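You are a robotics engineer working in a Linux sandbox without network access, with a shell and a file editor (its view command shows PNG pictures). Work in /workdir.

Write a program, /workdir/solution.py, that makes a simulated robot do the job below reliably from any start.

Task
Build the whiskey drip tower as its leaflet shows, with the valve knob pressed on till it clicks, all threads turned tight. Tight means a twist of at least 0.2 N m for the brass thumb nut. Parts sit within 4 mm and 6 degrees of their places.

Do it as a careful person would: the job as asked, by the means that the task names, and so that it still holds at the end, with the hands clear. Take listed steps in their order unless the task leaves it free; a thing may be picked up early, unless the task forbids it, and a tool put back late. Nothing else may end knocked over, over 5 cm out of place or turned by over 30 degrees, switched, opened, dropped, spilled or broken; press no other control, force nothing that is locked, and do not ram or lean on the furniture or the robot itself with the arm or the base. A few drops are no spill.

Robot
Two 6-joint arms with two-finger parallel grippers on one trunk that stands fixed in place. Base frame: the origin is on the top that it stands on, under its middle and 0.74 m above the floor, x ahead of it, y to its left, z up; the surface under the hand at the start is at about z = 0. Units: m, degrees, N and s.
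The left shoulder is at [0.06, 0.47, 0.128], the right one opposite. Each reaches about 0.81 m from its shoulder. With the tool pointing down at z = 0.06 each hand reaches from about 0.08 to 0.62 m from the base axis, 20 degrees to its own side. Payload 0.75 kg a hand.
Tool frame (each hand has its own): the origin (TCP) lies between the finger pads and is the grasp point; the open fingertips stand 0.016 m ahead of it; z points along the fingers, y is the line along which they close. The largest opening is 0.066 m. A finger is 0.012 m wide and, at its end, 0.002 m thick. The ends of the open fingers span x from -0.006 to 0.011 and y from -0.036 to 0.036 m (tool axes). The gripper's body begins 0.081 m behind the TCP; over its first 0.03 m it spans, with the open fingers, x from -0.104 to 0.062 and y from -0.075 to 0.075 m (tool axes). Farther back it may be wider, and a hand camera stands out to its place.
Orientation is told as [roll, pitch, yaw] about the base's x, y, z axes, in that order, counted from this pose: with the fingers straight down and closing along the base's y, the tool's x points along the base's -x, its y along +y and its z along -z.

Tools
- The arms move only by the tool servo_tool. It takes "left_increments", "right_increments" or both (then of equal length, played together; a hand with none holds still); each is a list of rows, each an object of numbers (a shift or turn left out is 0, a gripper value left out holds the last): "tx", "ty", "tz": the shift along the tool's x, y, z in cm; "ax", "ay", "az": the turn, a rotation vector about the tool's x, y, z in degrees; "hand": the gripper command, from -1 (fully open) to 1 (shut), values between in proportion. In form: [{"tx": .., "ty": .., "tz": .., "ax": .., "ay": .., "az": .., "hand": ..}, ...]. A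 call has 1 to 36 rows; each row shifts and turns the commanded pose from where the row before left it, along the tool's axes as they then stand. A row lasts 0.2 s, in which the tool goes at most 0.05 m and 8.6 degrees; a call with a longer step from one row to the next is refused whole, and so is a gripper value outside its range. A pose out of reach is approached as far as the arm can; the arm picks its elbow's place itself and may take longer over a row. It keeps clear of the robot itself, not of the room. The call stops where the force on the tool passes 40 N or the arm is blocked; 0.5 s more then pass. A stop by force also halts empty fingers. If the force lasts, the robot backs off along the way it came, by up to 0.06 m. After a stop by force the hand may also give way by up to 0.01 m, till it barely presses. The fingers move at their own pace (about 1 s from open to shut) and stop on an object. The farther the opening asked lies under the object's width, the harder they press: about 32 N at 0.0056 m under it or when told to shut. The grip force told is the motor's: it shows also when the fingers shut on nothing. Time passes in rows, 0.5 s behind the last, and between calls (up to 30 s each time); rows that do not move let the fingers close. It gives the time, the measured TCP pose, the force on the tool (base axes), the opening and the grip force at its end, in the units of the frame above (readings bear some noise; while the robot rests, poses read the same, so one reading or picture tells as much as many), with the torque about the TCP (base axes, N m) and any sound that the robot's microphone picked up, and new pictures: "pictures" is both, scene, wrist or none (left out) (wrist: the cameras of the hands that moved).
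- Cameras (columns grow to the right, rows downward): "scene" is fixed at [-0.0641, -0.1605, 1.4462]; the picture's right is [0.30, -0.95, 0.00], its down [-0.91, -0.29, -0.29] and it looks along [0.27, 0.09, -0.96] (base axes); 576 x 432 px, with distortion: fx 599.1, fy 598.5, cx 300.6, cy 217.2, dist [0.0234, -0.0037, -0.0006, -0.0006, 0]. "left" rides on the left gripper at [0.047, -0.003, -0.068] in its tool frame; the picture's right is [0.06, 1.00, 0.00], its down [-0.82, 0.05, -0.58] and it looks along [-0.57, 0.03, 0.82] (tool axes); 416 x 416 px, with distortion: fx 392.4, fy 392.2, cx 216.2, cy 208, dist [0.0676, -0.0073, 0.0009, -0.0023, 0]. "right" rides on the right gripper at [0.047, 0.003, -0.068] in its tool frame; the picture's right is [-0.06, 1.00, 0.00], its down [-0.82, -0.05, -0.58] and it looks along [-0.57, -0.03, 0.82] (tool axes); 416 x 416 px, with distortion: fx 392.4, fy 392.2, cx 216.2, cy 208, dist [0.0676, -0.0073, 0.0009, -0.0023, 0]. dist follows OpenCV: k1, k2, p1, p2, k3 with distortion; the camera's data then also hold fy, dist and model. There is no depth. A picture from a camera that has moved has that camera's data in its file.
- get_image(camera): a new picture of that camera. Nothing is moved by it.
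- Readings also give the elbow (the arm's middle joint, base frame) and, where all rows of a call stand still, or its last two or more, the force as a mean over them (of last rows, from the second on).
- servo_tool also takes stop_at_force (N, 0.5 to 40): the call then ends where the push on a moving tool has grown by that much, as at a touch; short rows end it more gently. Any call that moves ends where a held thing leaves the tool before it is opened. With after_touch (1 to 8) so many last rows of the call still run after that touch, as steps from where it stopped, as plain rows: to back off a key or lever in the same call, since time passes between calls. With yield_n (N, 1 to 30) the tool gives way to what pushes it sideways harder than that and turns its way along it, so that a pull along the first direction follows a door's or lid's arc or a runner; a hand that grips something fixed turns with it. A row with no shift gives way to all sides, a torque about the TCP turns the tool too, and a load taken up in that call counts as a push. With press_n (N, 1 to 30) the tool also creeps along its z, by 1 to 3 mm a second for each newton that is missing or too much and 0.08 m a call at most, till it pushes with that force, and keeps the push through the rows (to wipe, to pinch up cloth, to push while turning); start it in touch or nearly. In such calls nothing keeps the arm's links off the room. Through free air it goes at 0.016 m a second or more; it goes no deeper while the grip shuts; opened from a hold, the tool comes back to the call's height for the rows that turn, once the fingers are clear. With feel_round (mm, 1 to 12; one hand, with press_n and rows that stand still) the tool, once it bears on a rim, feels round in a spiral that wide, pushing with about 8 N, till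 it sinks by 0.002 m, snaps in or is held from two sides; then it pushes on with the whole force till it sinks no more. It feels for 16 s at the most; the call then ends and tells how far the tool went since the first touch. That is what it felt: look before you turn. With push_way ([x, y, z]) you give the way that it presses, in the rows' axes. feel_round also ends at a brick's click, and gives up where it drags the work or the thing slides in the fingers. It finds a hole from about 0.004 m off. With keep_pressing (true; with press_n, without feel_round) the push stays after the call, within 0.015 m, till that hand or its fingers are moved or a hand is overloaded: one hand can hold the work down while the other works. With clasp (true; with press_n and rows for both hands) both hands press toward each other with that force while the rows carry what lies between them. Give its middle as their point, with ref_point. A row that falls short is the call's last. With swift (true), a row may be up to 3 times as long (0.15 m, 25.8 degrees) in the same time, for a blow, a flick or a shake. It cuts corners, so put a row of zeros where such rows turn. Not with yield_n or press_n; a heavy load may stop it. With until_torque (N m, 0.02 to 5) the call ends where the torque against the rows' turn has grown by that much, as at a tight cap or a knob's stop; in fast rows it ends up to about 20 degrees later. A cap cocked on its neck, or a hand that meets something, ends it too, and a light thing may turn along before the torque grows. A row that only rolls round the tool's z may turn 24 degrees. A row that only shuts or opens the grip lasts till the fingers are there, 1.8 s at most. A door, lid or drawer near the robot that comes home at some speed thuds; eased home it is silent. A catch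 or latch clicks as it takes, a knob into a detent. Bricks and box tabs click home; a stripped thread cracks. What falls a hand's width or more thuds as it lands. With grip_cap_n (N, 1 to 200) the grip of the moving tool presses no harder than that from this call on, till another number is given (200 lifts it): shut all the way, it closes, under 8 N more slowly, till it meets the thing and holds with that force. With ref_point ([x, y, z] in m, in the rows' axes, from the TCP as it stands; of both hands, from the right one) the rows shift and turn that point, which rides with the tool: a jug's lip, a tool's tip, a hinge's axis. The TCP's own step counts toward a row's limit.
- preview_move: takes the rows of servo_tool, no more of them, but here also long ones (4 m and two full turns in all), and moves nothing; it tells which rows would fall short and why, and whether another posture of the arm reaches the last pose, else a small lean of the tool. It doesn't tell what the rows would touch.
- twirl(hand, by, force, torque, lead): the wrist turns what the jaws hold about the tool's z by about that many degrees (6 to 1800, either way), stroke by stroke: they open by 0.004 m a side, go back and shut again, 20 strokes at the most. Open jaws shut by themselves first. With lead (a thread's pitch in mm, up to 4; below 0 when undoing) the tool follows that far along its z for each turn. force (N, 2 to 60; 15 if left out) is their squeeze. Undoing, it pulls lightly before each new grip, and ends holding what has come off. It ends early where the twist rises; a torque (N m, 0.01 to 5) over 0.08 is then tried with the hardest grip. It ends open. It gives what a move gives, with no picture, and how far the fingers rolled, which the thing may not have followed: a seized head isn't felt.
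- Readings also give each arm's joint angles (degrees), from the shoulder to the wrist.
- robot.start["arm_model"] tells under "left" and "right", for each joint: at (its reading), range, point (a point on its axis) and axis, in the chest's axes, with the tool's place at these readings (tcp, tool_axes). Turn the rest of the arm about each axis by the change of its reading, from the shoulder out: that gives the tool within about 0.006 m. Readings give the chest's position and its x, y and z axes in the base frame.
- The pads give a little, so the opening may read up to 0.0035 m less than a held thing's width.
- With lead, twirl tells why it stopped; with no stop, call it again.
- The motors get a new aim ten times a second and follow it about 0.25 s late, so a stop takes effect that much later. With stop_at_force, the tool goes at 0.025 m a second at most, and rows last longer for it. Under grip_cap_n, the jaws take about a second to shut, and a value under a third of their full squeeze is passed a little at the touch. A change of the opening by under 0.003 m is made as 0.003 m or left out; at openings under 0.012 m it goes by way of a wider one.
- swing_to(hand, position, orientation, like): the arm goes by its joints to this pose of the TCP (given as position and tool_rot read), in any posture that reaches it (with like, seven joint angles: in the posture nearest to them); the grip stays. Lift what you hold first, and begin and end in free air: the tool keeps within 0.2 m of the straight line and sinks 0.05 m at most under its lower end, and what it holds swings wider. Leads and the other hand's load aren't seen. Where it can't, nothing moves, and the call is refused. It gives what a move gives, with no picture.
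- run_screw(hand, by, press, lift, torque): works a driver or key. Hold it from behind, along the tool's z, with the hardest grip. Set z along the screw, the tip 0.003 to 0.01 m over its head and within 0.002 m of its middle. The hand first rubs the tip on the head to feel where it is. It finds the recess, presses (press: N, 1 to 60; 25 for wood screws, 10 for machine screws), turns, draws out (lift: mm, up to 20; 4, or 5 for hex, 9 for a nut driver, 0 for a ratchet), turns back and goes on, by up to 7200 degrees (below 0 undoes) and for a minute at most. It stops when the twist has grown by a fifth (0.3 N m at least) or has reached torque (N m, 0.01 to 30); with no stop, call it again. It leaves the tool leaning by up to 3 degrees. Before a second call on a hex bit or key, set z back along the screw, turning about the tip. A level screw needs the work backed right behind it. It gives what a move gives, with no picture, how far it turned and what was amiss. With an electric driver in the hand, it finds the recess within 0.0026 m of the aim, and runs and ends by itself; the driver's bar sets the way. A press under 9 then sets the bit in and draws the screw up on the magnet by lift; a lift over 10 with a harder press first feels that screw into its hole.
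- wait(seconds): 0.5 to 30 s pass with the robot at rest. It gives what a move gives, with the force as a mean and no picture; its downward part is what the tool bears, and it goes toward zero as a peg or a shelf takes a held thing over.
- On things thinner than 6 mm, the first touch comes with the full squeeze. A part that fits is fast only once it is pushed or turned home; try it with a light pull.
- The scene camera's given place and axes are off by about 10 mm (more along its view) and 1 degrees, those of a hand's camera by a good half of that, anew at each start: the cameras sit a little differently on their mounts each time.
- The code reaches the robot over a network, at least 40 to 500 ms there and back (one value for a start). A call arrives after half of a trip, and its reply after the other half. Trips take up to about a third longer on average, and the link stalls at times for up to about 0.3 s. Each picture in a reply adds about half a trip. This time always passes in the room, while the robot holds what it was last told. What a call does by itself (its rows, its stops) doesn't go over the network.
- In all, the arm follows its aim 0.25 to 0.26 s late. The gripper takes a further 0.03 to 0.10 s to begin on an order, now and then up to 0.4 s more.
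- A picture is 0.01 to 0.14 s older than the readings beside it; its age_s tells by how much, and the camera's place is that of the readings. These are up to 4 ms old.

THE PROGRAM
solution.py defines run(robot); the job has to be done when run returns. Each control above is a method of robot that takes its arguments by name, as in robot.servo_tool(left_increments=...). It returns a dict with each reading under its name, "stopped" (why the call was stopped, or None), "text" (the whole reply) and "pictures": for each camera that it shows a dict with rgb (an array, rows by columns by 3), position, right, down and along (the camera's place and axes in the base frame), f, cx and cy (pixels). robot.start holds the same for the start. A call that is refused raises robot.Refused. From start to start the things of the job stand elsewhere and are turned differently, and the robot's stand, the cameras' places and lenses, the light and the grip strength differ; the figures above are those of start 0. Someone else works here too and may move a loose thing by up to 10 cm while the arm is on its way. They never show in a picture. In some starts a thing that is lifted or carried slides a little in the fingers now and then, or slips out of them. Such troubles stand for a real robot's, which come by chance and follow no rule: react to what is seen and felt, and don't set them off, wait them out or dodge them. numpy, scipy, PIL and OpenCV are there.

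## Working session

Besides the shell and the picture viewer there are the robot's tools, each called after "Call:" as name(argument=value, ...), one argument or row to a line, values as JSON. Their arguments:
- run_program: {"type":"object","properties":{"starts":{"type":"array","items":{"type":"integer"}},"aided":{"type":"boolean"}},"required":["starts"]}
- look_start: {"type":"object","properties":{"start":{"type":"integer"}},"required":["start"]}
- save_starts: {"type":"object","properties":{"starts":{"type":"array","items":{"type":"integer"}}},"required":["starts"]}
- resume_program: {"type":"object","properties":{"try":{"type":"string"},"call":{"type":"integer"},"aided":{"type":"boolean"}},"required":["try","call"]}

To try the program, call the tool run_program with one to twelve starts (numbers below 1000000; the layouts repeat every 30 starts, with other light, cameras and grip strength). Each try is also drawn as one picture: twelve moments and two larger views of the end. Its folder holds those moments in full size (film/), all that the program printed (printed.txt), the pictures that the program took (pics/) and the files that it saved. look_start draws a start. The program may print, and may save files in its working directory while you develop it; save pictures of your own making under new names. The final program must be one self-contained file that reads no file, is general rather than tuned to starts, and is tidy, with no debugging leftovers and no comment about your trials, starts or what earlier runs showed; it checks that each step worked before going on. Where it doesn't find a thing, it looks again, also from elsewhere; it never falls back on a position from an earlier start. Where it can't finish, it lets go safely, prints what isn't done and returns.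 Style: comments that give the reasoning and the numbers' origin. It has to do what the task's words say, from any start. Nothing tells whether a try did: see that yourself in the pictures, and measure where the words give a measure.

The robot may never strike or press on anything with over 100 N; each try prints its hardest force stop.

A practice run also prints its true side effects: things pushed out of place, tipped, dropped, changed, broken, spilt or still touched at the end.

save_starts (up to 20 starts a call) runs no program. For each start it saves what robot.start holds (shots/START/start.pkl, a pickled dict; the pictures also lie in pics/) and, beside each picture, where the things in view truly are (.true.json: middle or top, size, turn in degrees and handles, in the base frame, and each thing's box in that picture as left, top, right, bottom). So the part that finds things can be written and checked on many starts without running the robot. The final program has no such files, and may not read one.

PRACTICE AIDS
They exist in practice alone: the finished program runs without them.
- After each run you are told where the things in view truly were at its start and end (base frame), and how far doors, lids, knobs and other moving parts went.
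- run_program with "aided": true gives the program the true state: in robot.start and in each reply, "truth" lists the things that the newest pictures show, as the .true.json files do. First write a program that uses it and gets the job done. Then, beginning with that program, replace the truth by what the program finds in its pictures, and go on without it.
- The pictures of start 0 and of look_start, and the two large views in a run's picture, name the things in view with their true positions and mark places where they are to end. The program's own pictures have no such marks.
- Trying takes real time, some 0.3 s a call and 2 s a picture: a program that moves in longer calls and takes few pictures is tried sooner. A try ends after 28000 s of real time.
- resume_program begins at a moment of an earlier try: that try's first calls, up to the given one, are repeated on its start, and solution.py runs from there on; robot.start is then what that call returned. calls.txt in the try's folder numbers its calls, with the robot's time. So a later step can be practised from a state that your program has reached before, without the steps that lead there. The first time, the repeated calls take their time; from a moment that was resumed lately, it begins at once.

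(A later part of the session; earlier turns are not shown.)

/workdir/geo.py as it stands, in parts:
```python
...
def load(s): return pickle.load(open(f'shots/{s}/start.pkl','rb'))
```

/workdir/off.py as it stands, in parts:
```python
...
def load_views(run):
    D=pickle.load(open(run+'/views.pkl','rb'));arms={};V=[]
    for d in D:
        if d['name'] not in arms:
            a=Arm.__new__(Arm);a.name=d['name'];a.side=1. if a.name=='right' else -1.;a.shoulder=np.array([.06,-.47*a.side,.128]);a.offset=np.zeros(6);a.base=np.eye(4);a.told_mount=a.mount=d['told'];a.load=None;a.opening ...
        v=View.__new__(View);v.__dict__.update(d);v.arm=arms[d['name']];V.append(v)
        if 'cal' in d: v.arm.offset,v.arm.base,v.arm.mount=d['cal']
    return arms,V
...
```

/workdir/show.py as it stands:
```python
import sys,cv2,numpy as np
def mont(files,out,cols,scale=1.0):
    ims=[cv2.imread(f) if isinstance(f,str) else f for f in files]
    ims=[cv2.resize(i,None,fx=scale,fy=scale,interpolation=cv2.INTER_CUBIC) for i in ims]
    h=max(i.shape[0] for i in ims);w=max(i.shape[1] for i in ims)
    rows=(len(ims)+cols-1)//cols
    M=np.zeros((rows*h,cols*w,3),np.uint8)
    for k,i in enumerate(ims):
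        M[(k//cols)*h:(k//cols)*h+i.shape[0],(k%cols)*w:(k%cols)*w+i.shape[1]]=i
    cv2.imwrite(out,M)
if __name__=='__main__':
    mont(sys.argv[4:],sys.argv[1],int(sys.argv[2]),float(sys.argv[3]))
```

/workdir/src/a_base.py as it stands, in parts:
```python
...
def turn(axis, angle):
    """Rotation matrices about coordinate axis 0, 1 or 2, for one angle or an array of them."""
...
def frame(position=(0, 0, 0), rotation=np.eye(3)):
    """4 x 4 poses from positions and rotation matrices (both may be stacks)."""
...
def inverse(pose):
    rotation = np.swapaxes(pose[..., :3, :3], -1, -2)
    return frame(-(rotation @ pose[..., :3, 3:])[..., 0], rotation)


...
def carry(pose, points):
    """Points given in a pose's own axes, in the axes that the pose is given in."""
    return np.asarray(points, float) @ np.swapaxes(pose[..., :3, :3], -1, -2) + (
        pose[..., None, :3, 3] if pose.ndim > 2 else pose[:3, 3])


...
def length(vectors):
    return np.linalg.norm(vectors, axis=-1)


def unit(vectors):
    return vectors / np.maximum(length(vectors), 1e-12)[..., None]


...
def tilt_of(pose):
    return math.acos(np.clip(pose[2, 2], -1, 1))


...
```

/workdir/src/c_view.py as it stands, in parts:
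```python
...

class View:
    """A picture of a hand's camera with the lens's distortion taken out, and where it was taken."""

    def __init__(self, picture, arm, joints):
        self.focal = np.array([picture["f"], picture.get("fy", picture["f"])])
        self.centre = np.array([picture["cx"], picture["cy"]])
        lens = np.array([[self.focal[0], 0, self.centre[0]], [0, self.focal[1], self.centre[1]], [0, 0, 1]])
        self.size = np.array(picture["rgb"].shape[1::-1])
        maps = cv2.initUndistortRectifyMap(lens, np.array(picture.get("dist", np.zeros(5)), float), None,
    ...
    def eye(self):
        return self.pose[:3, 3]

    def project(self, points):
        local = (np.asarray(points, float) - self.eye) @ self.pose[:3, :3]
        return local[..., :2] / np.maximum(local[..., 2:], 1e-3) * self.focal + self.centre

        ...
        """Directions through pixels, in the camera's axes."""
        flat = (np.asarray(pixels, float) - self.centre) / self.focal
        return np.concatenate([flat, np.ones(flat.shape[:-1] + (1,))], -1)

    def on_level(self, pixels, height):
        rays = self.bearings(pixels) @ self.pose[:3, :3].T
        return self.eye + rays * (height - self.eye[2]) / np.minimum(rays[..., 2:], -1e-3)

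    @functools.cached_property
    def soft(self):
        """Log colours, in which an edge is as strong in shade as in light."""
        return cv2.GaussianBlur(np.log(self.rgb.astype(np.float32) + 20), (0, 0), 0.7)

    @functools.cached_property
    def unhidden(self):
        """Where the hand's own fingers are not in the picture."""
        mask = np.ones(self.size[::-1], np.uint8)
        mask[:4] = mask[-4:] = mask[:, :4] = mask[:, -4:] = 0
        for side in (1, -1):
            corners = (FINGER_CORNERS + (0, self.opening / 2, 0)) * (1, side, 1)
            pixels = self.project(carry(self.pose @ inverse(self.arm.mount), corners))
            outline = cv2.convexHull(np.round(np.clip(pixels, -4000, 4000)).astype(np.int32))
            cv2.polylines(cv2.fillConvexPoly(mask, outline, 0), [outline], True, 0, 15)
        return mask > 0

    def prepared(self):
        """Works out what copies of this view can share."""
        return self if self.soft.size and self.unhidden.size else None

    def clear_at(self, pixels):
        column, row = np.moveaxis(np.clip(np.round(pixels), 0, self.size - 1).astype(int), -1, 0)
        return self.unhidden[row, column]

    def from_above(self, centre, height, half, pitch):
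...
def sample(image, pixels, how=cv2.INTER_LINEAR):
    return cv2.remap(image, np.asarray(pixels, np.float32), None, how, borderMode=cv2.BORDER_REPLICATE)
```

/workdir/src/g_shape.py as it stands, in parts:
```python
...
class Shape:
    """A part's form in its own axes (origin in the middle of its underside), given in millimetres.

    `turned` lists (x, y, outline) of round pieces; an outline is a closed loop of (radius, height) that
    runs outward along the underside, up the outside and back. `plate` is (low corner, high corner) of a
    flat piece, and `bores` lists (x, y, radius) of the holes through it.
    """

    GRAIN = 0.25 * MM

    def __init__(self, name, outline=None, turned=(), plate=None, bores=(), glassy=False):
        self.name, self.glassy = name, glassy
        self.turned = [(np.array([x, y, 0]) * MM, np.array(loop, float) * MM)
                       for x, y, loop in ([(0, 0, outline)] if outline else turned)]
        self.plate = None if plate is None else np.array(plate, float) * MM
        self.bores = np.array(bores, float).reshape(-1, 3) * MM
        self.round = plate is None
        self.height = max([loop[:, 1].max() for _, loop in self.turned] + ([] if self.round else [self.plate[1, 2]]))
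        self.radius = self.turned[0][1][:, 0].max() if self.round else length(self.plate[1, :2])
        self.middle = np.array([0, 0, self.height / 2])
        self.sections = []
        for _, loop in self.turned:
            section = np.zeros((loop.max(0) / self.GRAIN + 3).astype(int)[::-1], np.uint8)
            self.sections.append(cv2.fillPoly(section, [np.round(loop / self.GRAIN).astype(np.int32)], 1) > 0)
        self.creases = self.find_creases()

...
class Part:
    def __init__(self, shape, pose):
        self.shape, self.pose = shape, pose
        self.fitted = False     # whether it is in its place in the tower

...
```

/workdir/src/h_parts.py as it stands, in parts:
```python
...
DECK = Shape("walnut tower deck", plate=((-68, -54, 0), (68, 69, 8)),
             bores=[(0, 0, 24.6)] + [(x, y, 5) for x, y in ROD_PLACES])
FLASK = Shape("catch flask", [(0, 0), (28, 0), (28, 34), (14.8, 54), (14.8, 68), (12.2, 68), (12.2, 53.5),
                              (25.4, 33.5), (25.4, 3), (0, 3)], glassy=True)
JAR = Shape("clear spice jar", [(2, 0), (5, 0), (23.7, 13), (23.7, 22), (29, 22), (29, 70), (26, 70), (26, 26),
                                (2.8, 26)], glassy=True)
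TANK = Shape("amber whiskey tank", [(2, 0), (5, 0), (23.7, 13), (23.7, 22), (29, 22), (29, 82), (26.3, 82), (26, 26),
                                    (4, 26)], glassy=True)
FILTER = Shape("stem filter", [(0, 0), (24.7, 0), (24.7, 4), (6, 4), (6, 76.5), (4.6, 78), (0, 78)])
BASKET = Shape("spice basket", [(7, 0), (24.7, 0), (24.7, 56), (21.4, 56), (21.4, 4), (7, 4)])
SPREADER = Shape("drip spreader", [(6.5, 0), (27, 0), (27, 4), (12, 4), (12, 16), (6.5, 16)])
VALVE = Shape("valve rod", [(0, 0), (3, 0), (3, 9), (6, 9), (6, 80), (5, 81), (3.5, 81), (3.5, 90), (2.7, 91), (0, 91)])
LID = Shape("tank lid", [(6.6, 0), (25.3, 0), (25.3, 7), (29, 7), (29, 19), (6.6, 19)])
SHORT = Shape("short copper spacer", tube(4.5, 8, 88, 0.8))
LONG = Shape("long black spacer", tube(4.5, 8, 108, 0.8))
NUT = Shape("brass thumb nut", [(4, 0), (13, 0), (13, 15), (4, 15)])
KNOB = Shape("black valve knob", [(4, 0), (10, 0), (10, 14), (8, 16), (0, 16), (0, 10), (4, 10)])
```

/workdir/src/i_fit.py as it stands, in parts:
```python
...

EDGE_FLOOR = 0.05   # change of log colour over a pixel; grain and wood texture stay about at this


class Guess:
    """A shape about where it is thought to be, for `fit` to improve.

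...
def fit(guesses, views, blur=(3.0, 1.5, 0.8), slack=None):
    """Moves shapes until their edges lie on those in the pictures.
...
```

View /workdir/v/a.png

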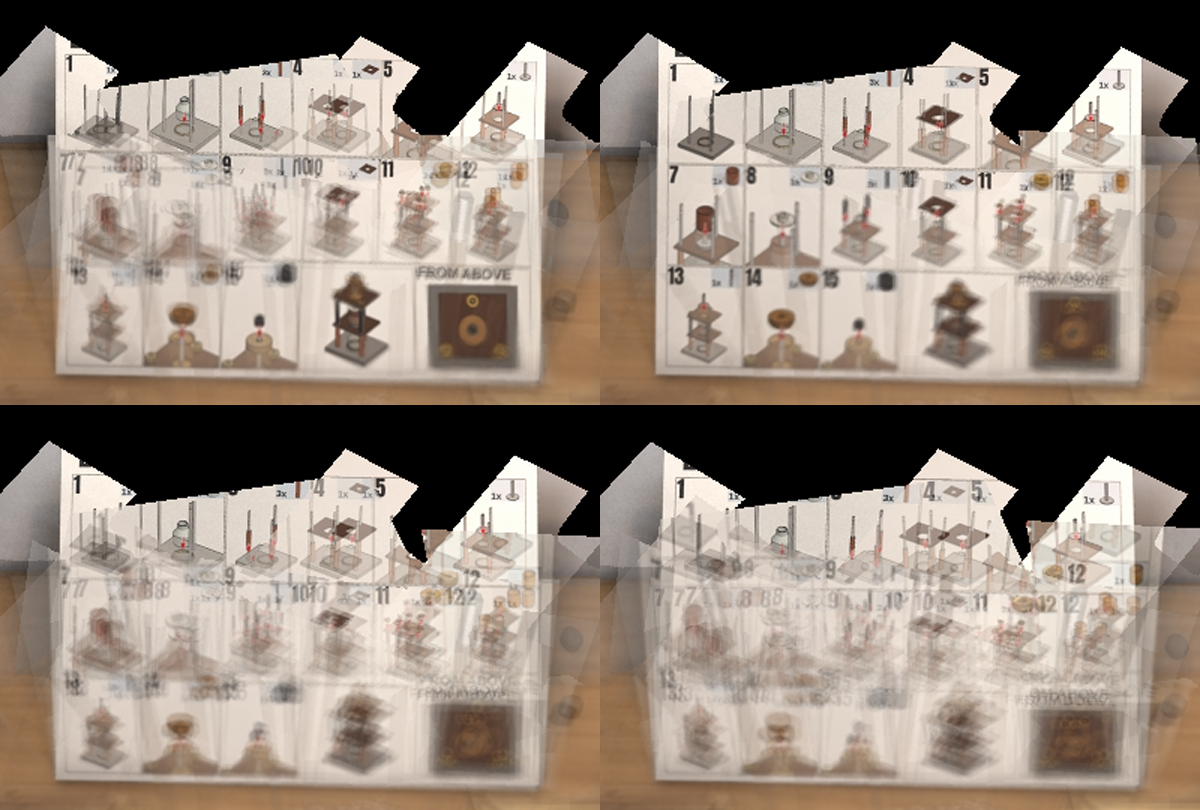

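```bash
cd /workdir; python3 - <<'EOF'
p='/workdir/src/h_parts.py';s=open(p).read()
s=s.replace('NUT = Shape("brass thumb nut", [(4, 0), (13, 0), (13, 15), (4, 15)])','NUT = Shape("brass thumb nut", [(4.6, 0), (12.8, 0), (12.8, 15), (4.6, 15)])')
s=s.replace('[(4, 0), (10, 0), (10, 14), (8, 16), (0, 16), (0, 10), (4, 10)])','[(4, 0), (11, 0), (11, 14), (9, 17), (0, 17), (0, 10), (4, 10)])\nSTAND = Shape("ring stand", [(24.5, 0), (29.5, 0), (29.5, 23), (24.5, 23)])')
open(p,'w').write(s)
p='/workdir/src/c_view.py';s=open(p).read()
s=s.replace('''    def prepared(self):''','''    @functools.cached_property
    def edge_maps(self):
        """Half-size maps, one for each of eight directions, of how well a line that way lies on an edge.

        Edges across the direction count against it, so that speckle and print come out near nothing.
        """
        slopes = np.stack([cv2.Sobel(self.soft, cv2.CV_32F, i, 1 - i, scale=1 / 8) for i in (1, 0)])
        dx, dy = np.take_along_axis(slopes, np.square(slopes).sum(0).argmax(-1)[None, ..., None], -1)[..., 0]
        thin = cv2.Canny((dx * 1e4).astype(np.int16), (dy * 1e4).astype(np.int16), 100, 100, L2gradient=True) > 0
        size = np.hypot(dx, dy)
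        strength = np.clip(size / (0.6 * EDGE_FLOOR) - 0.4, 0, 1) * (thin & self.unhidden) / (size ** 2 + 1e-9)
        cosine, sine = (cv2.GaussianBlur(5 * strength * part, (0, 0), 2)[::2, ::2]
                        for part in (dy * dy - dx * dx, -2 * dx * dy))
        angle = np.arange(8)[:, None, None] * math.pi / 4
        maps = np.clip(cosine * np.cos(angle) + sine * np.sin(angle), -0.5, 1)
        return np.pad((100 * maps).astype(np.int8), ((0, 0), (MAP_RIM, MAP_RIM), (MAP_RIM, MAP_RIM)))

    def prepared(self):''')
s=s.replace('''class View:''','''EDGE_FLOOR = 0.05   # change of log colour over a pixel; grain and wood texture stay about at this
MAP_RIM = 40        # empty pixels around an edge map, so that a shifted outline never runs off it


class View:''')
open(p,'w').write(s)
p='/workdir/src/i_fit.py';s=open(p).read()
s=s.replace('''EDGE_FLOOR = 0.05   # change of log colour over a pixel; grain and wood texture stay about at this


''','')
open(p,'w').write(s)
EOF
cat > src/j_find.py <<'EOF'


# ---------------------------------------------------------------- finding parts

TILE = 0.03
TILE_SHIFTS = np.array([(x, y, 0) for x in range(-5, 5) for y in range(-5, 5)]) * TILE / 10
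TRAY_TOP, DECK_REST = 0.008, 0.02


@functools.cache
def outlines(shape, count=72):
    """A fixed number of edge points and directions, as seen from 0, 10, ... 180 degrees off the shape's axis."""
    found = []
    for angle in np.arange(19) * 10 * DEG * shape.round:
        points, ways, direct = shape.edges(shape.middle + 0.3 * turn(1, angle + 0.01)[:, 2])
        chosen = np.flatnonzero(direct)[np.linspace(0, direct.sum() - 1, count).astype(int)]
        found.append((points[chosen] - shape.middle, ways[chosen]))
    return np.array(found)


@functools.cache
def rests(shape, tilts):
    """Rotations in which a shape may lie, so close that its rim is within 4 mm of one; and its middle's height."""
    if not shape.round:
        rotations = np.tile(turn(2, np.arange(0, 360, 4) * DEG), (2, 1, 1))
        return rotations, np.repeat([DECK_REST, TRAY_TOP / 2], 90) + shape.middle[2]
    arm = math.hypot(shape.radius / 2, shape.height / 2)
    rotations = np.concatenate([turn(2, np.linspace(0, 2 * math.pi, 1 + int(arm * math.sin(tilt * DEG) / 0.0013),
                                                    endpoint=False)) @ turn(1, tilt * DEG) for tilt in tilts])
    return rotations, TRAY_TOP / 2 - ((shape.skin - shape.middle) @ rotations[:, 2].T).min(0)


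def views_of(views, point, count):
    """The views that show most of the room around a point, from ways as unlike as can be."""
    around = point + 0.025 * np.vstack([np.eye(3), -np.eye(3), np.zeros(3)])
    worth = np.array([view.clear_at(view.project(around)).mean() / length(view.eye - point) for view in views])
    ways = unit(np.array([view.eye for view in views]) - point)
    chosen, apart = [], np.full(len(views), 0.6)
    while len(chosen) < count and (worth * apart).max() > 0.1:
        chosen.append(np.argmax(worth * apart))
        apart = np.minimum(apart, length(ways - ways[chosen[-1]]))
    return [views[i] for i in chosen]


def tile_scores(shape, tilts, centre, views):
    """How well each way of lying, at each spot of a tile, matches the edges in the views."""
    rotations, heights = rests(shape, tilts)
    middles = np.c_[np.tile(centre[:2], (len(heights), 1)), heights]
    total, seen = 0, 60
    for view in views:
        sight = (unit(view.eye - middles)[:, None] @ rotations)[:, 0]
        facing = rotations @ turn(2, np.arctan2(sight[:, 1], sight[:, 0]) * shape.round)
        edges = outlines(shape)[np.round(np.arccos(np.clip(sight[:, 2], -1, 1)) / (10 * DEG)).astype(int)]
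        points, ways = np.moveaxis(edges @ np.swapaxes(facing, 1, 2)[:, None], 1, 0)
        pixels = view.project(points + middles[:, None])
        along = view.project(points + middles[:, None] + MM * ways) - pixels
        kind = np.round(np.arctan2(along[..., 1], along[..., 0]) * 8 / math.pi).astype(int) % 8
        maps, clear = view.edge_maps, view.clear_at(pixels)
        column, row = np.moveaxis(np.round(pixels / 2).astype(int) + MAP_RIM, -1, 0)
        spots = np.where(clear, (kind * maps.shape[1] + row) * maps.shape[2] + column, 0)
        shifts = np.round((view.project(middles[0] + TILE_SHIFTS) - view.project(middles[0])) / 2).astype(int)
        total = total + maps.take(spots[..., None] + shifts @ (1, maps.shape[2]), mode="clip").sum(1, np.int16)
        seen = seen + clear.sum(1)
    return total / (100.0 * seen[:, None])


def sightings(shape, tilts, tiles, count):
    """The poses that match best, at most one for each place; `tiles` are (centre, views)."""
    rotations, heights = rests(shape, tilts)
    found = []
    for centre, views in tiles:
        scores = tile_scores(shape, tilts, centre, views)
        rest, shift = np.unravel_index(scores.argmax(), scores.shape)
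        middle = np.r_[(centre + TILE_SHIFTS[shift])[:2], heights[rest]]
        found.append((scores.max(), middle, frame(middle, rotations[rest]) @ frame(-shape.middle)))
    best = []
    for score, middle, pose in sorted(found, key=lambda each: -each[0]):
        if len(best) < count and all(length(middle - other) > 0.015 for _, other, _ in best):
            best.append((score, middle, pose))
    return best
EOF
cat > t10.py <<'EOF'
from off import *
import json
def truth(s): return json.load(open('shots/%d/pics/000_scene.true.json'%s))['things']
RUNS=('013_start17','014_start6','014_start7','014_start20','014_start22','014_start26')
ALL=[(FLASK,1),(SHORT,3),(LONG,3),(DECK,2),(JAR,1),(FILTER,1),(BASKET,1),(SPREADER,1),(NUT,3),(TANK,1),(VALVE,1),(LID,1),(KNOB,1),(STAND,2)]
if __name__=='__main__':
  for r in [RUNS[int(a)] for a in sys.argv[1:]]:
    arms,V=load_views('runs/'+r);T=truth(int(r.split('start')[1]));foot=pickle.load(open('runs/'+r+'/foot.pkl','rb'))
    t=time.time();tiles=[]
    for x in np.arange(.03,.73,TILE):
        for y in np.arange(-.56,.58,TILE):
            c=np.array([x,y,.03]);W=views_of(V,c,5)
            if len(W)>1 and abs(carry(inverse(foot),c))[:2].max()>.07: tiles.append((c,W))
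    print(r,len(tiles),time.time()-t)
    for sh,n in ALL:
        t=time.time();S=sightings(sh,(0,13),tiles,n+3);o=''
        for sc,m,p in S:
            d=[length(np.array(x['centre'])-m) for x in T];k=np.argmin(d)
            g=Guess(sh,p,4*MM,8*DEG if sh.round else (1*DEG,1*DEG,3*DEG));fit([g],views_of(V,m,6))
            o+=' | %.2f %.2f %s'%(sc,g.score,('*' if T[k]['name']==sh.name else T[k]['name'].split()[-1])+'%d'%(tilt_of(g.pose)/DEG) if d[k]<.02 else '(%d,%d)'%tuple(m[:2]*1000))
        print('%-8s'%sh.name.split()[-1],'%.1fs'%(time.time()-t),o)
EOF
python3 t10.py 1 3
```

```text
014_start6 898 1.3610990047454834
flask    3.0s  | 0.58 0.63 *0 | 0.41 0.42 (393,-268) | 0.35 0.39 (393,-169) | 0.33 0.34 jar14
spacer   1.7s  | 0.54 0.78 *0 | 0.53 0.81 *0 | 0.51 0.79 *0 | 0.46 0.75 spacer0 | 0.44 0.71 spacer0 | 0.40 0.68 spacer0
spacer   2.0s  | 0.53 0.86 *0 | 0.53 0.85 *0 | 0.47 0.88 *0 | 0.47 0.71 spacer0 | 0.46 0.60 spacer1 | 0.40 0.73 spacer0
deck     23.2s  | 0.52 0.86 *0 | 0.46 0.83 *0 | 0.38 0.42 (393,-169) | 0.33 0.37 (393,-274) | 0.31 0.32 (455,280)
jar      1.9s  | 0.57 0.63 *0 | 0.35 0.35 (393,-169) | 0.32 0.34 (393,-271) | 0.28 0.31 (585,-31)
filter   1.8s  | 0.52 0.76 *18 | 0.41 0.42 (399,-277) | 0.38 0.44 (288,-310) | 0.35 0.57 basket3
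basket   1.6s  | 0.55 0.74 *0 | 0.41 0.32 jar11 | 0.35 0.32 flask9 | 0.33 0.34 (393,-166)
spreader 1.2s  | 0.61 0.80 *0 | 0.44 0.45 (396,-277) | 0.42 0.42 (390,-169) | 0.42 0.46 (510,-479)
nut      1.0s  | 0.59 0.85 (249,346) | 0.57 0.85 (366,235) | 0.55 0.87 (192,475) | 0.46 0.46 spreader7 | 0.43 0.55 (666,-253) | 0.28 0.44 (519,-460)
tank     2.0s  | 0.45 0.50 jar3 | 0.35 0.32 (393,-172) | 0.33 0.36 (393,-268) | 0.31 0.46 (15,7)
rod      1.9s  | 0.45 0.48 spacer1 | 0.38 0.43 spacer1 | 0.38 0.51 spacer0 | 0.36 0.61 filter16
lid      1.2s  | 0.69 0.78 (510,-476) | 0.58 0.42 (393,-169) | 0.54 0.42 (396,-271) | 0.50 0.42 spreader5
knob     1.1s  | 0.59 0.76 (669,-250) | 0.57 0.45 spreader11 | 0.52 0.57 (249,346) | 0.52 0.63 (192,472)
stand    1.4s  | 0.71 0.78 (393,-169) | 0.68 0.80 (393,-271) | 0.46 0.42 flask1 | 0.45 0.40 jar19 | 0.39 0.33 (510,-479)
014_start20 888 1.3666419982910156
flask    2.5s  | 0.54 0.50 *0 | 0.39 0.43 (393,-265) | 0.39 0.41 (390,-169) | 0.35 0.44 basket11
spacer   1.8s  | 0.58 0.68 *0 | 0.49 0.72 *0 | 0.46 0.70 spacer0 | 0.46 0.70 *0 | 0.43 0.73 spacer0 | 0.42 0.69 spacer2
spacer   1.7s  | 0.65 0.87 *0 | 0.54 0.87 *0 | 0.53 0.86 *0 | 0.41 0.66 spacer0 | 0.36 0.52 spacer1 | 0.32 0.41 (534,322)
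deck     22.9s  | 0.54 0.83 *0 | 0.48 0.80 *0 | 0.35 0.39 (393,-169) | 0.33 0.25 (393,-265) | 0.26 0.36 (405,-169)
jar      1.7s  | 0.51 0.52 tank4 | 0.37 0.37 (393,-163) | 0.33 0.34 (390,-268) | 0.30 0.37 *22
filter   1.5s  | 0.55 0.86 *0 | 0.34 0.41 (399,-277) | 0.33 0.51 (288,-473) | 0.32 0.41 (399,-262)
basket   1.6s  | 0.59 0.70 *0 | 0.40 0.38 (387,-166) | 0.35 0.37 tank17 | 0.34 0.39 (393,-259)
spreader 1.1s  | 0.49 0.84 *0 | 0.44 0.44 (393,-166) | 0.41 0.46 (399,-271) | 0.36 0.47 (132,-268)
nut      1.0s  | 0.54 0.86 (240,475) | 0.48 0.92 (261,37) | 0.46 0.83 (144,277) | 0.41 0.56 spreader29 | 0.35 0.45 (504,-319) | 0.31 0.42 (645,-379)
tank     1.9s  | 0.52 0.59 *0 | 0.32 0.37 (393,-268) | 0.31 0.35 (390,-163) | 0.30 0.30 jar6
rod      2.0s  | 0.41 0.61 spacer1 | 0.39 0.59 spacer0 | 0.38 0.58 spacer0 | 0.32 0.47 spacer1
lid      1.3s  | 0.56 0.67 (651,-361) | 0.55 0.46 (390,-166) | 0.52 0.49 (393,-265) | 0.47 0.61 (132,-268)
knob     0.9s  | 0.59 0.75 (504,-319) | 0.53 0.54 (237,475) | 0.45 0.63 (144,277) | 0.44 0.53 (264,37)
stand    1.1s  | 0.70 0.73 (393,-169) | 0.69 0.74 (393,-268) | 0.39 0.47 tank19 | 0.36 0.48 (651,-361) | 0.36 0.37 deck6
```

```bash
cd /workdir; cat >> src/j_find.py <<'EOF'


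def shade_of(shape, pose, views):
    """Brightness and redness (log colours) of what lies at a pose, less those of the wood all around."""
    inner = carry(pose, shape.middle + 0.7 * (shape.skin - shape.middle))
    colours = []
    for view in views:
        pixels = view.project(inner)
        pixels = pixels[view.clear_at(pixels)]
        if len(pixels):
            colours.append(sample(view.soft, pixels[None])[0] - view.wood)
    if not colours:
        return np.zeros(2)
    red, green, blue = np.vstack(colours).T
    return np.array([np.median(red + green + blue) / 3, np.median(red - blue)])
EOF
python3 - <<'EOF'
p='/workdir/src/c_view.py';s=open(p).read()
s=s.replace('''    @functools.cached_property
    def unhidden(self):''','''    @functools.cached_property
    def wood(self):
        """The colour of the table, which fills the redder part of any picture."""
        colours = self.soft[::6, ::6].reshape(-1, 3)
        redness = colours[:, 0] - colours[:, 2]
        return np.median(colours[redness > np.percentile(redness, 90) - 0.2], 0)

    @functools.cached_property
    def unhidden(self):''')
open(p,'w').write(s)
EOF
cat > t11.py <<'EOF'
from t10 import *
import collections
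C=collections.defaultdict(list)
for r in RUNS:
    arms,V=load_views('runs/'+r);T=truth(int(r.split('start')[1]));foot=pickle.load(open('runs/'+r+'/foot.pkl','rb'))
    d=(carry(foot,(0,5*MM,0))-T[0]['centre'])*(1,1,0)
    for t in T[1:]:
        sh=[s for s,_ in ALL if s.name==t['name']][0];c=np.array(t['centre'])+d
        W=views_of(V,c,6);C[sh.name].append(shade_of(sh,frame(c-sh.middle),W))
    B=[]
    for x in np.arange(.03,.73,TILE):
        for y in np.arange(-.56,.58,TILE):
            c=np.array([x,y,.02]);W=views_of(V,c,5)
            if len(W)<2: continue
            e=[]
            for v in W:
                if not hasattr(v,'busy'): v.busy=cv2.blur((v.edge_maps.max(0)[MAP_RIM:-MAP_RIM,MAP_RIM:-MAP_RIM]>50).astype(np.float32),(35,35))
                e.append(sample(v.busy,v.project(c)[None,None]/2)[0,0])
            B.append((x,y,np.mean(e)))
    B=np.array(B);print(r,len(B),np.percentile(B[:,2],[25,50,60,75]),np.array([B[length(B[:,:2]-t['centre'][:2]).argmin(),2] for t in T]))
for k in C: a=np.array(C[k]);print('%-22s'%k,len(a),a.min(0),np.median(a,0),a.max(0))
EOF
python3 t11.py
```

```text
013_start17 905 [0.15 0.27 0.33 0.42] [0.67 0.45 0.41 0.4  0.38 0.34 0.3  0.34 0.5  0.64 0.39 0.45 0.55 0.39 0.37 0.44]
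014_start6 919 [0.22 0.33 0.4  0.47] [0.64 0.45 0.55 0.47 0.48 0.44 0.53 0.5  0.6  0.64 0.47 0.57 0.6  0.4  0.53 0.48]
014_start7 922 [0.22 0.33 0.37 0.43] [0.68 0.51 0.47 0.38 0.43 0.42 0.47 0.46 0.47 0.63 0.47 0.53 0.64 0.42 0.41 0.44]
014_start20 915 [0.16 0.26 0.32 0.42] [0.69 0.4  0.43 0.33 0.46 0.34 0.38 0.32 0.52 0.52 0.4  0.29 0.67 0.25 0.33 0.4 ]
014_start22 915 [0.24 0.34 0.39 0.44] [0.64 0.46 0.43 0.38 0.45 0.34 0.44 0.46 0.41 0.5  0.42 0.48 0.69 0.52 0.43 0.47]
014_start26 908 [0.24 0.35 0.39 0.45] [0.66 0.36 0.5  0.41 0.54 0.43 0.45 0.46 0.62 0.64 0.45 0.54 0.65 0.4  0.37 0.49]
catch flask            6 [ 0.07 -0.43] [ 0.13 -0.42] [ 0.22 -0.38]
short copper spacer    18 [-0.48  0.38] [-0.39  0.54] [-0.27  0.64]
long black spacer      18 [-1.06 -0.16] [-0.85 -0.1 ] [-0.73 -0.07]
walnut tower deck      12 [-0.4  -0.14] [-0.32 -0.11] [-0.24 -0.09]
clear spice jar        6 [ 0.05 -0.46] [ 0.12 -0.41] [ 0.16 -0.39]
stem filter            6 [-0.16 -0.38] [ 0.01 -0.31] [ 0.09 -0.17]
spice basket           6 [-0.64  0.51] [-0.56  0.61] [-0.46  0.7 ]
drip spreader          6 [ 0.25 -0.57] [ 0.41 -0.42] [ 0.49 -0.42]
amber whiskey tank     6 [-0.55  0.43] [-0.43  0.57] [-0.27  0.66]
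valve rod              6 [-0.1 -0.2] [-0.07 -0.15] [-0.04 -0.12]
```

```bash
cd /workdir; python3 - <<'EOF'
p='/workdir/src/g_shape.py';s=open(p).read()
s=s.replace('''    def __init__(self, name, outline=None, turned=(), plate=None, bores=(), glassy=False):
        self.name, self.glassy = name, glassy''','''    def __init__(self, name, shade, outline=None, turned=(), plate=None, bores=(), glassy=False):
        self.name, self.shade, self.glassy = name, np.array(shade), glassy''')
s=s.replace('''    flat piece, and `bores` lists (x, y, radius) of the holes through it.
''','''    flat piece, and `bores` lists (x, y, radius) of the holes through it. `shade` gives the least and the
    greatest (brightness, redness) that it shows, in log colours counted from those of the table.
''')
open(p,'w').write(s)
EOF
cat > src/h_parts.py <<'EOF'


def tube(bore, outer, height, bevel):
    return [(bore + bevel, 0), (outer, 0), (outer, height), (bore + bevel, height), (bore, height - bevel), (bore, bevel)]


# Forms and shades are as measured in close pictures of the parts.
PALE, RED, BLACK = ((-0.5, -2), (2, -0.08)), ((-1.2, 0.22), (0.1, 2)), ((-3, -1), (-0.5, 0.15))
WOODEN, WALNUT = ((-0.45, -0.17), (0.35, 0.25)), ((-0.8, -0.35), (-0.12, 0.08))
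BRASS, STEEL = ((-0.8, 0.1), (1, 2)), ((-0.5, -0.6), (0.4, 0.05))
ROD_PLACES = [(0, 55), (-55, -40), (55, -40)]
FOOT = Shape("tower foot", PALE, plate=((-90, -75, 0), (90, 85, 18)),
             turned=[(0, 0, [(29.5, 18), (33, 18), (33, 24), (29.5, 24)])]
             + [(x, y, [(0, 18), (4, 18), (4, 249), (3, 250), (0, 250)]) for x, y in ROD_PLACES])
DECK = Shape("walnut tower deck", WALNUT, plate=((-68, -54, 0), (68, 69, 8)),
             bores=[(0, 0, 24.6)] + [(x, y, 5) for x, y in ROD_PLACES])
FLASK = Shape("catch flask", PALE, [(0, 0), (28, 0), (28, 34), (14.8, 54), (14.8, 68), (12.2, 68), (12.2, 53.5),
                                    (25.4, 33.5), (25.4, 3), (0, 3)], glassy=True)
JAR = Shape("clear spice jar", PALE, [(2, 0), (5, 0), (23.7, 13), (23.7, 22), (29, 22), (29, 70), (26, 70), (26, 26),
                                      (2.8, 26)], glassy=True)
TANK = Shape("amber whiskey tank", RED, [(2, 0), (5, 0), (23.7, 13), (23.7, 22), (29, 22), (29, 82), (26.3, 82),
                                         (26, 26), (4, 26)], glassy=True)
FILTER = Shape("stem filter", PALE, [(0, 0), (24.7, 0), (24.7, 4), (6, 4), (6, 76.5), (4.6, 78), (0, 78)])
BASKET = Shape("spice basket", RED, [(7, 0), (24.7, 0), (24.7, 56), (21.4, 56), (21.4, 4), (7, 4)])
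SPREADER = Shape("drip spreader", PALE, [(6.5, 0), (27, 0), (27, 4), (12, 4), (12, 16), (6.5, 16)])
VALVE = Shape("valve rod", STEEL, [(0, 0), (3, 0), (3, 9), (6, 9), (6, 80), (5, 81), (3.5, 81), (3.5, 90), (2.7, 91),
                                   (0, 91)])
LID = Shape("tank lid", WOODEN, [(6.6, 0), (25.3, 0), (25.3, 7), (29, 7), (29, 19), (6.6, 19)])
SHORT = Shape("short copper spacer", RED, tube(4.5, 8, 88, 0.8))
LONG = Shape("long black spacer", BLACK, tube(4.5, 8, 108, 0.8))
NUT = Shape("brass thumb nut", BRASS, [(4.6, 0), (12.8, 0), (12.8, 15), (4.6, 15)])
KNOB = Shape("black valve knob", BLACK, [(4, 0), (11, 0), (11, 14), (9, 17), (0, 17), (0, 10), (4, 10)])
STAND = Shape("ring stand", WOODEN, [(24.5, 0), (29.5, 0), (29.5, 23), (24.5, 23)])
HELD_VALVE = Shape("valve rod in its holder", STEEL, [(0, 0), (9, 0), (9, 13), (6, 13), (6, 83), (5, 84), (3.5, 84),
                                                      (3.5, 93), (2.7, 94), (0, 94)])
EOF
cat > t12.py <<'EOF'
from t10 import *
for r in RUNS:
    arms,V=load_views('runs/'+r);T=truth(int(r.split('start')[1]));foot=pickle.load(open('runs/'+r+'/foot.pkl','rb'))
    tiles=[]
    for x in np.arange(.03,.73,TILE):
        for y in np.arange(-.56,.58,TILE):
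            c=np.array([x,y,.03]);W=views_of(V,c,5)
            if len(W)>1 and abs(carry(inverse(foot),c))[:2].max()>.07: tiles.append((c,W))
    print(r,[t['centre'] for t in T if 'valve' in t['name']])
    for sh,n in ((HELD_VALVE,14),(STAND,2),(LID,3),(NUT,3),(KNOB,1)):
        S=sightings(sh,(0,) if sh is HELD_VALVE else (0,13),tiles,n);o=''
        for sc,m,p in S:
            W=views_of(V,m,6);g=Guess(sh,p,4*MM,8*DEG if sh is not HELD_VALVE else .5*DEG);fit([g],W);c=shade_of(sh,g.pose,W)
            ok=((c>sh.shade[0])&(c<sh.shade[1])).all()
            if ok or sh is not HELD_VALVE: o+=' | %.2f %.2f (%d,%d,%.1f) %s'%(sc,g.score,*g.pose[:3,3]*1000,c)
        print('   %-8s'%sh.name.split()[-1],o)
EOF
python3 t12.py
```

```text
013_start17 [[0.49, -0.32, 0.057]]
   holder    | 0.37 0.64 (495,-321,6.9) [-0.05 -0.14] | 0.33 0.54 (503,-368,-2.2) [ 0.02 -0.35] | 0.24 0.26 (387,320,6.0) [-0.07 -0.11] | 0.22 0.26 (560,-240,-0.0) [ 0.37 -0.37] | 0.21 0.39 (561,-149,4.5) [ 0.38 -0.39]
   stand     | 0.75 0.82 (395,-321,7.8) [-0.35 -0.05] | 0.64 0.77 (395,-221,8.2) [-0.3  -0.05]
   lid       | 0.62 0.75 (328,-263,7.2) [0.04 0.1 ] | 0.59 0.44 (397,-323,0.2) [-0.14 -0.07] | 0.55 0.47 (396,-225,3.1) [-0.19 -0.07]
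   nut       | 0.57 0.87 (187,400,2.8) [ 0.37 -0.02] | 0.55 0.87 (398,432,1.1) [-0.04  0.42] | 0.53 0.46 (265,-399,11.4) [ 0.37 -0.42]
   knob      | 0.68 0.81 (497,-183,8.3) [-0.61 -0.42]
014_start6 [[0.49, -0.27, 0.057]]
   holder    | 0.40 0.72 (491,-269,7.5) [-0.11 -0.11] | 0.28 0.34 (546,-269,2.7) [-0.1  -0.26] | 0.26 0.39 (559,-82,9.5) [-0.05 -0.39] | 0.26 0.38 (288,-310,3.8) [-0.06 -0.25] | 0.24 0.20 (302,-225,2.0) [ 0.22 -0.06] | 0.23 0.33 (568,228,-0.5) [ 0.16 -0.39] | 0.23 0.39 (544,-173,1.9) [-0.06 -0.09]
   stand     | 0.71 0.78 (391,-169,8.3) [-0.26 -0.05] | 0.68 0.80 (391,-269,8.3) [-0.27 -0.04]
   lid       | 0.69 0.78 (511,-477,-1.4) [-0.1   0.06] | 0.58 0.42 (391,-170,5.6) [-0.17 -0.09] | 0.54 0.42 (392,-270,-1.5) [-0.2  -0.06]
   nut       | 0.59 0.85 (248,345,7.5) [-0.2   0.41] | 0.57 0.85 (365,235,7.6) [-0.07  0.46] | 0.55 0.87 (190,476,-0.1) [0.26 0.42]
   knob      | 0.59 0.76 (669,-252,0.8) [-0.67 -0.48]
014_start7 [[0.49, -0.27, 0.057]]
   holder    | 0.38 0.70 (487,-269,7.4) [-0.07 -0.12] | 0.32 0.62 (346,-130,-0.4) [ 0.02 -0.35] | 0.27 0.20 (282,-246,-0.8) [ 0.16 -0.08] | 0.26 0.30 (480,317,2.1) [ 0.01 -0.07] | 0.25 0.35 (477,-37,1.3) [-0.03 -0.09] | 0.24 0.21 (283,-223,2.2) [ 0.15 -0.07]
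   stand     | 0.64 0.74 (386,-269,8.0) [-0.3  -0.06] | 0.61 0.73 (386,-169,8.5) [-0.31 -0.08]
   lid       | 0.61 0.80 (472,-188,7.2) [-0.03  0.09] | 0.51 0.48 (388,-170,3.6) [-0.16 -0.11] | 0.50 0.55 (388,-274,2.2) [-0.2  -0.07]
   nut       | 0.63 0.77 (302,338,7.3) [-0.11  0.19] | 0.54 0.82 (332,518,-0.5) [-0.29  0.45] | 0.47 0.84 (553,255,-0.9) [-0.26  0.42]
   knob      | 0.53 0.71 (480,-36,0.5) [-0.5  -0.45]
014_start20 [[0.49, -0.27, 0.057]]
   holder    | 0.36 0.67 (491,-266,6.5) [-0.12 -0.13] | 0.27 0.43 (197,-53,1.6) [ 0.06 -0.39] | 0.23 0.33 (553,-188,-1.6) [ 0.21 -0.37] | 0.22 0.31 (565,-93,5.6) [ 0.4  -0.37] | 0.22 0.24 (298,-179,5.4) [ 0.03 -0.04]
   stand     | 0.70 0.73 (390,-166,8.2) [-0.26 -0.05] | 0.69 0.74 (391,-266,7.6) [-0.34 -0.05]
   lid       | 0.56 0.67 (652,-361,-2.1) [-0.04  0.09] | 0.55 0.46 (390,-169,0.9) [-0.17 -0.07] | 0.52 0.49 (391,-270,1.8) [-0.24 -0.07]
   nut       | 0.54 0.86 (240,480,-0.9) [-0.19  0.47] | 0.48 0.92 (261,36,-0.3) [-0.14  0.39] | 0.46 0.83 (145,275,-1.2) [0.18 0.25]
   knob      | 0.59 0.75 (503,-320,7.9) [-0.6  -0.43]
014_start22 [[0.44, -0.27, 0.057]]
   holder    | 0.34 0.71 (436,-271,7.5) [-0.06 -0.12] | 0.25 0.39 (313,-269,8.3) [ 0.04 -0.06] | 0.24 0.41 (169,-384,7.8) [-0.19 -0.31] | 0.24 0.45 (502,-98,6.6) [ 0.21 -0.37] | 0.23 0.34 (247,-264,6.2) [-0.08 -0.15] | 0.22 0.48 (502,68,6.6) [ 0.39 -0.35] | 0.22 0.27 (483,-266,1.2) [ 0.01 -0.4 ] | 0.21 0.44 (503,98,1.4) [ 0.08 -0.22]
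   stand     | 0.68 0.77 (336,-271,8.6) [-0.28 -0.05] | 0.59 0.68 (336,-171,8.4) [-0.4  -0.05]
   lid       | 0.57 0.43 (337,-270,1.7) [-0.17 -0.06] | 0.56 0.71 (34,-209,-0.7) [-0.07  0.11] | 0.44 0.47 (338,-173,5.1) [-0.22 -0.07]
   nut       | 0.55 0.42 (165,-390,0.4) [ 0.3  -0.41] | 0.51 0.79 (340,496,-0.4) [-0.23  0.43] | 0.49 0.78 (559,306,-0.3) [-0.06  0.41]
   knob      | 0.60 0.50 (166,-390,8.7) [ 0.3  -0.41]
014_start26 [[0.49, -0.27, 0.057]]
   holder    | 0.41 0.68 (490,-272,7.3) [-0.11 -0.19] | 0.33 0.63 (348,-238,-0.9) [-0.03 -0.26] | 0.28 0.37 (188,-390,3.4) [-0.08 -0.4 ] | 0.24 0.31 (564,-181,2.4) [ 0.38 -0.38] | 0.23 0.38 (474,240,4.4) [-0.38 -0.1 ]
   stand     | 0.63 0.74 (390,-171,8.3) [-0.29 -0.05] | 0.59 0.76 (390,-271,8.4) [-0.29 -0.07]
   lid       | 0.61 0.78 (409,-408,7.2) [-0.1  0.1] | 0.52 0.50 (392,-173,4.7) [-0.18 -0.06] | 0.46 0.42 (389,-273,3.9) [-0.21 -0.07]
   nut       | 0.54 0.89 (198,155,-0.6) [-0.2   0.41] | 0.53 0.81 (199,302,-0.8) [0.2  0.36] | 0.52 0.84 (195,448,-0.5) [0.3  0.28]
   knob      | 0.71 0.79 (529,-341,8.7) [-0.71 -0.45]
```

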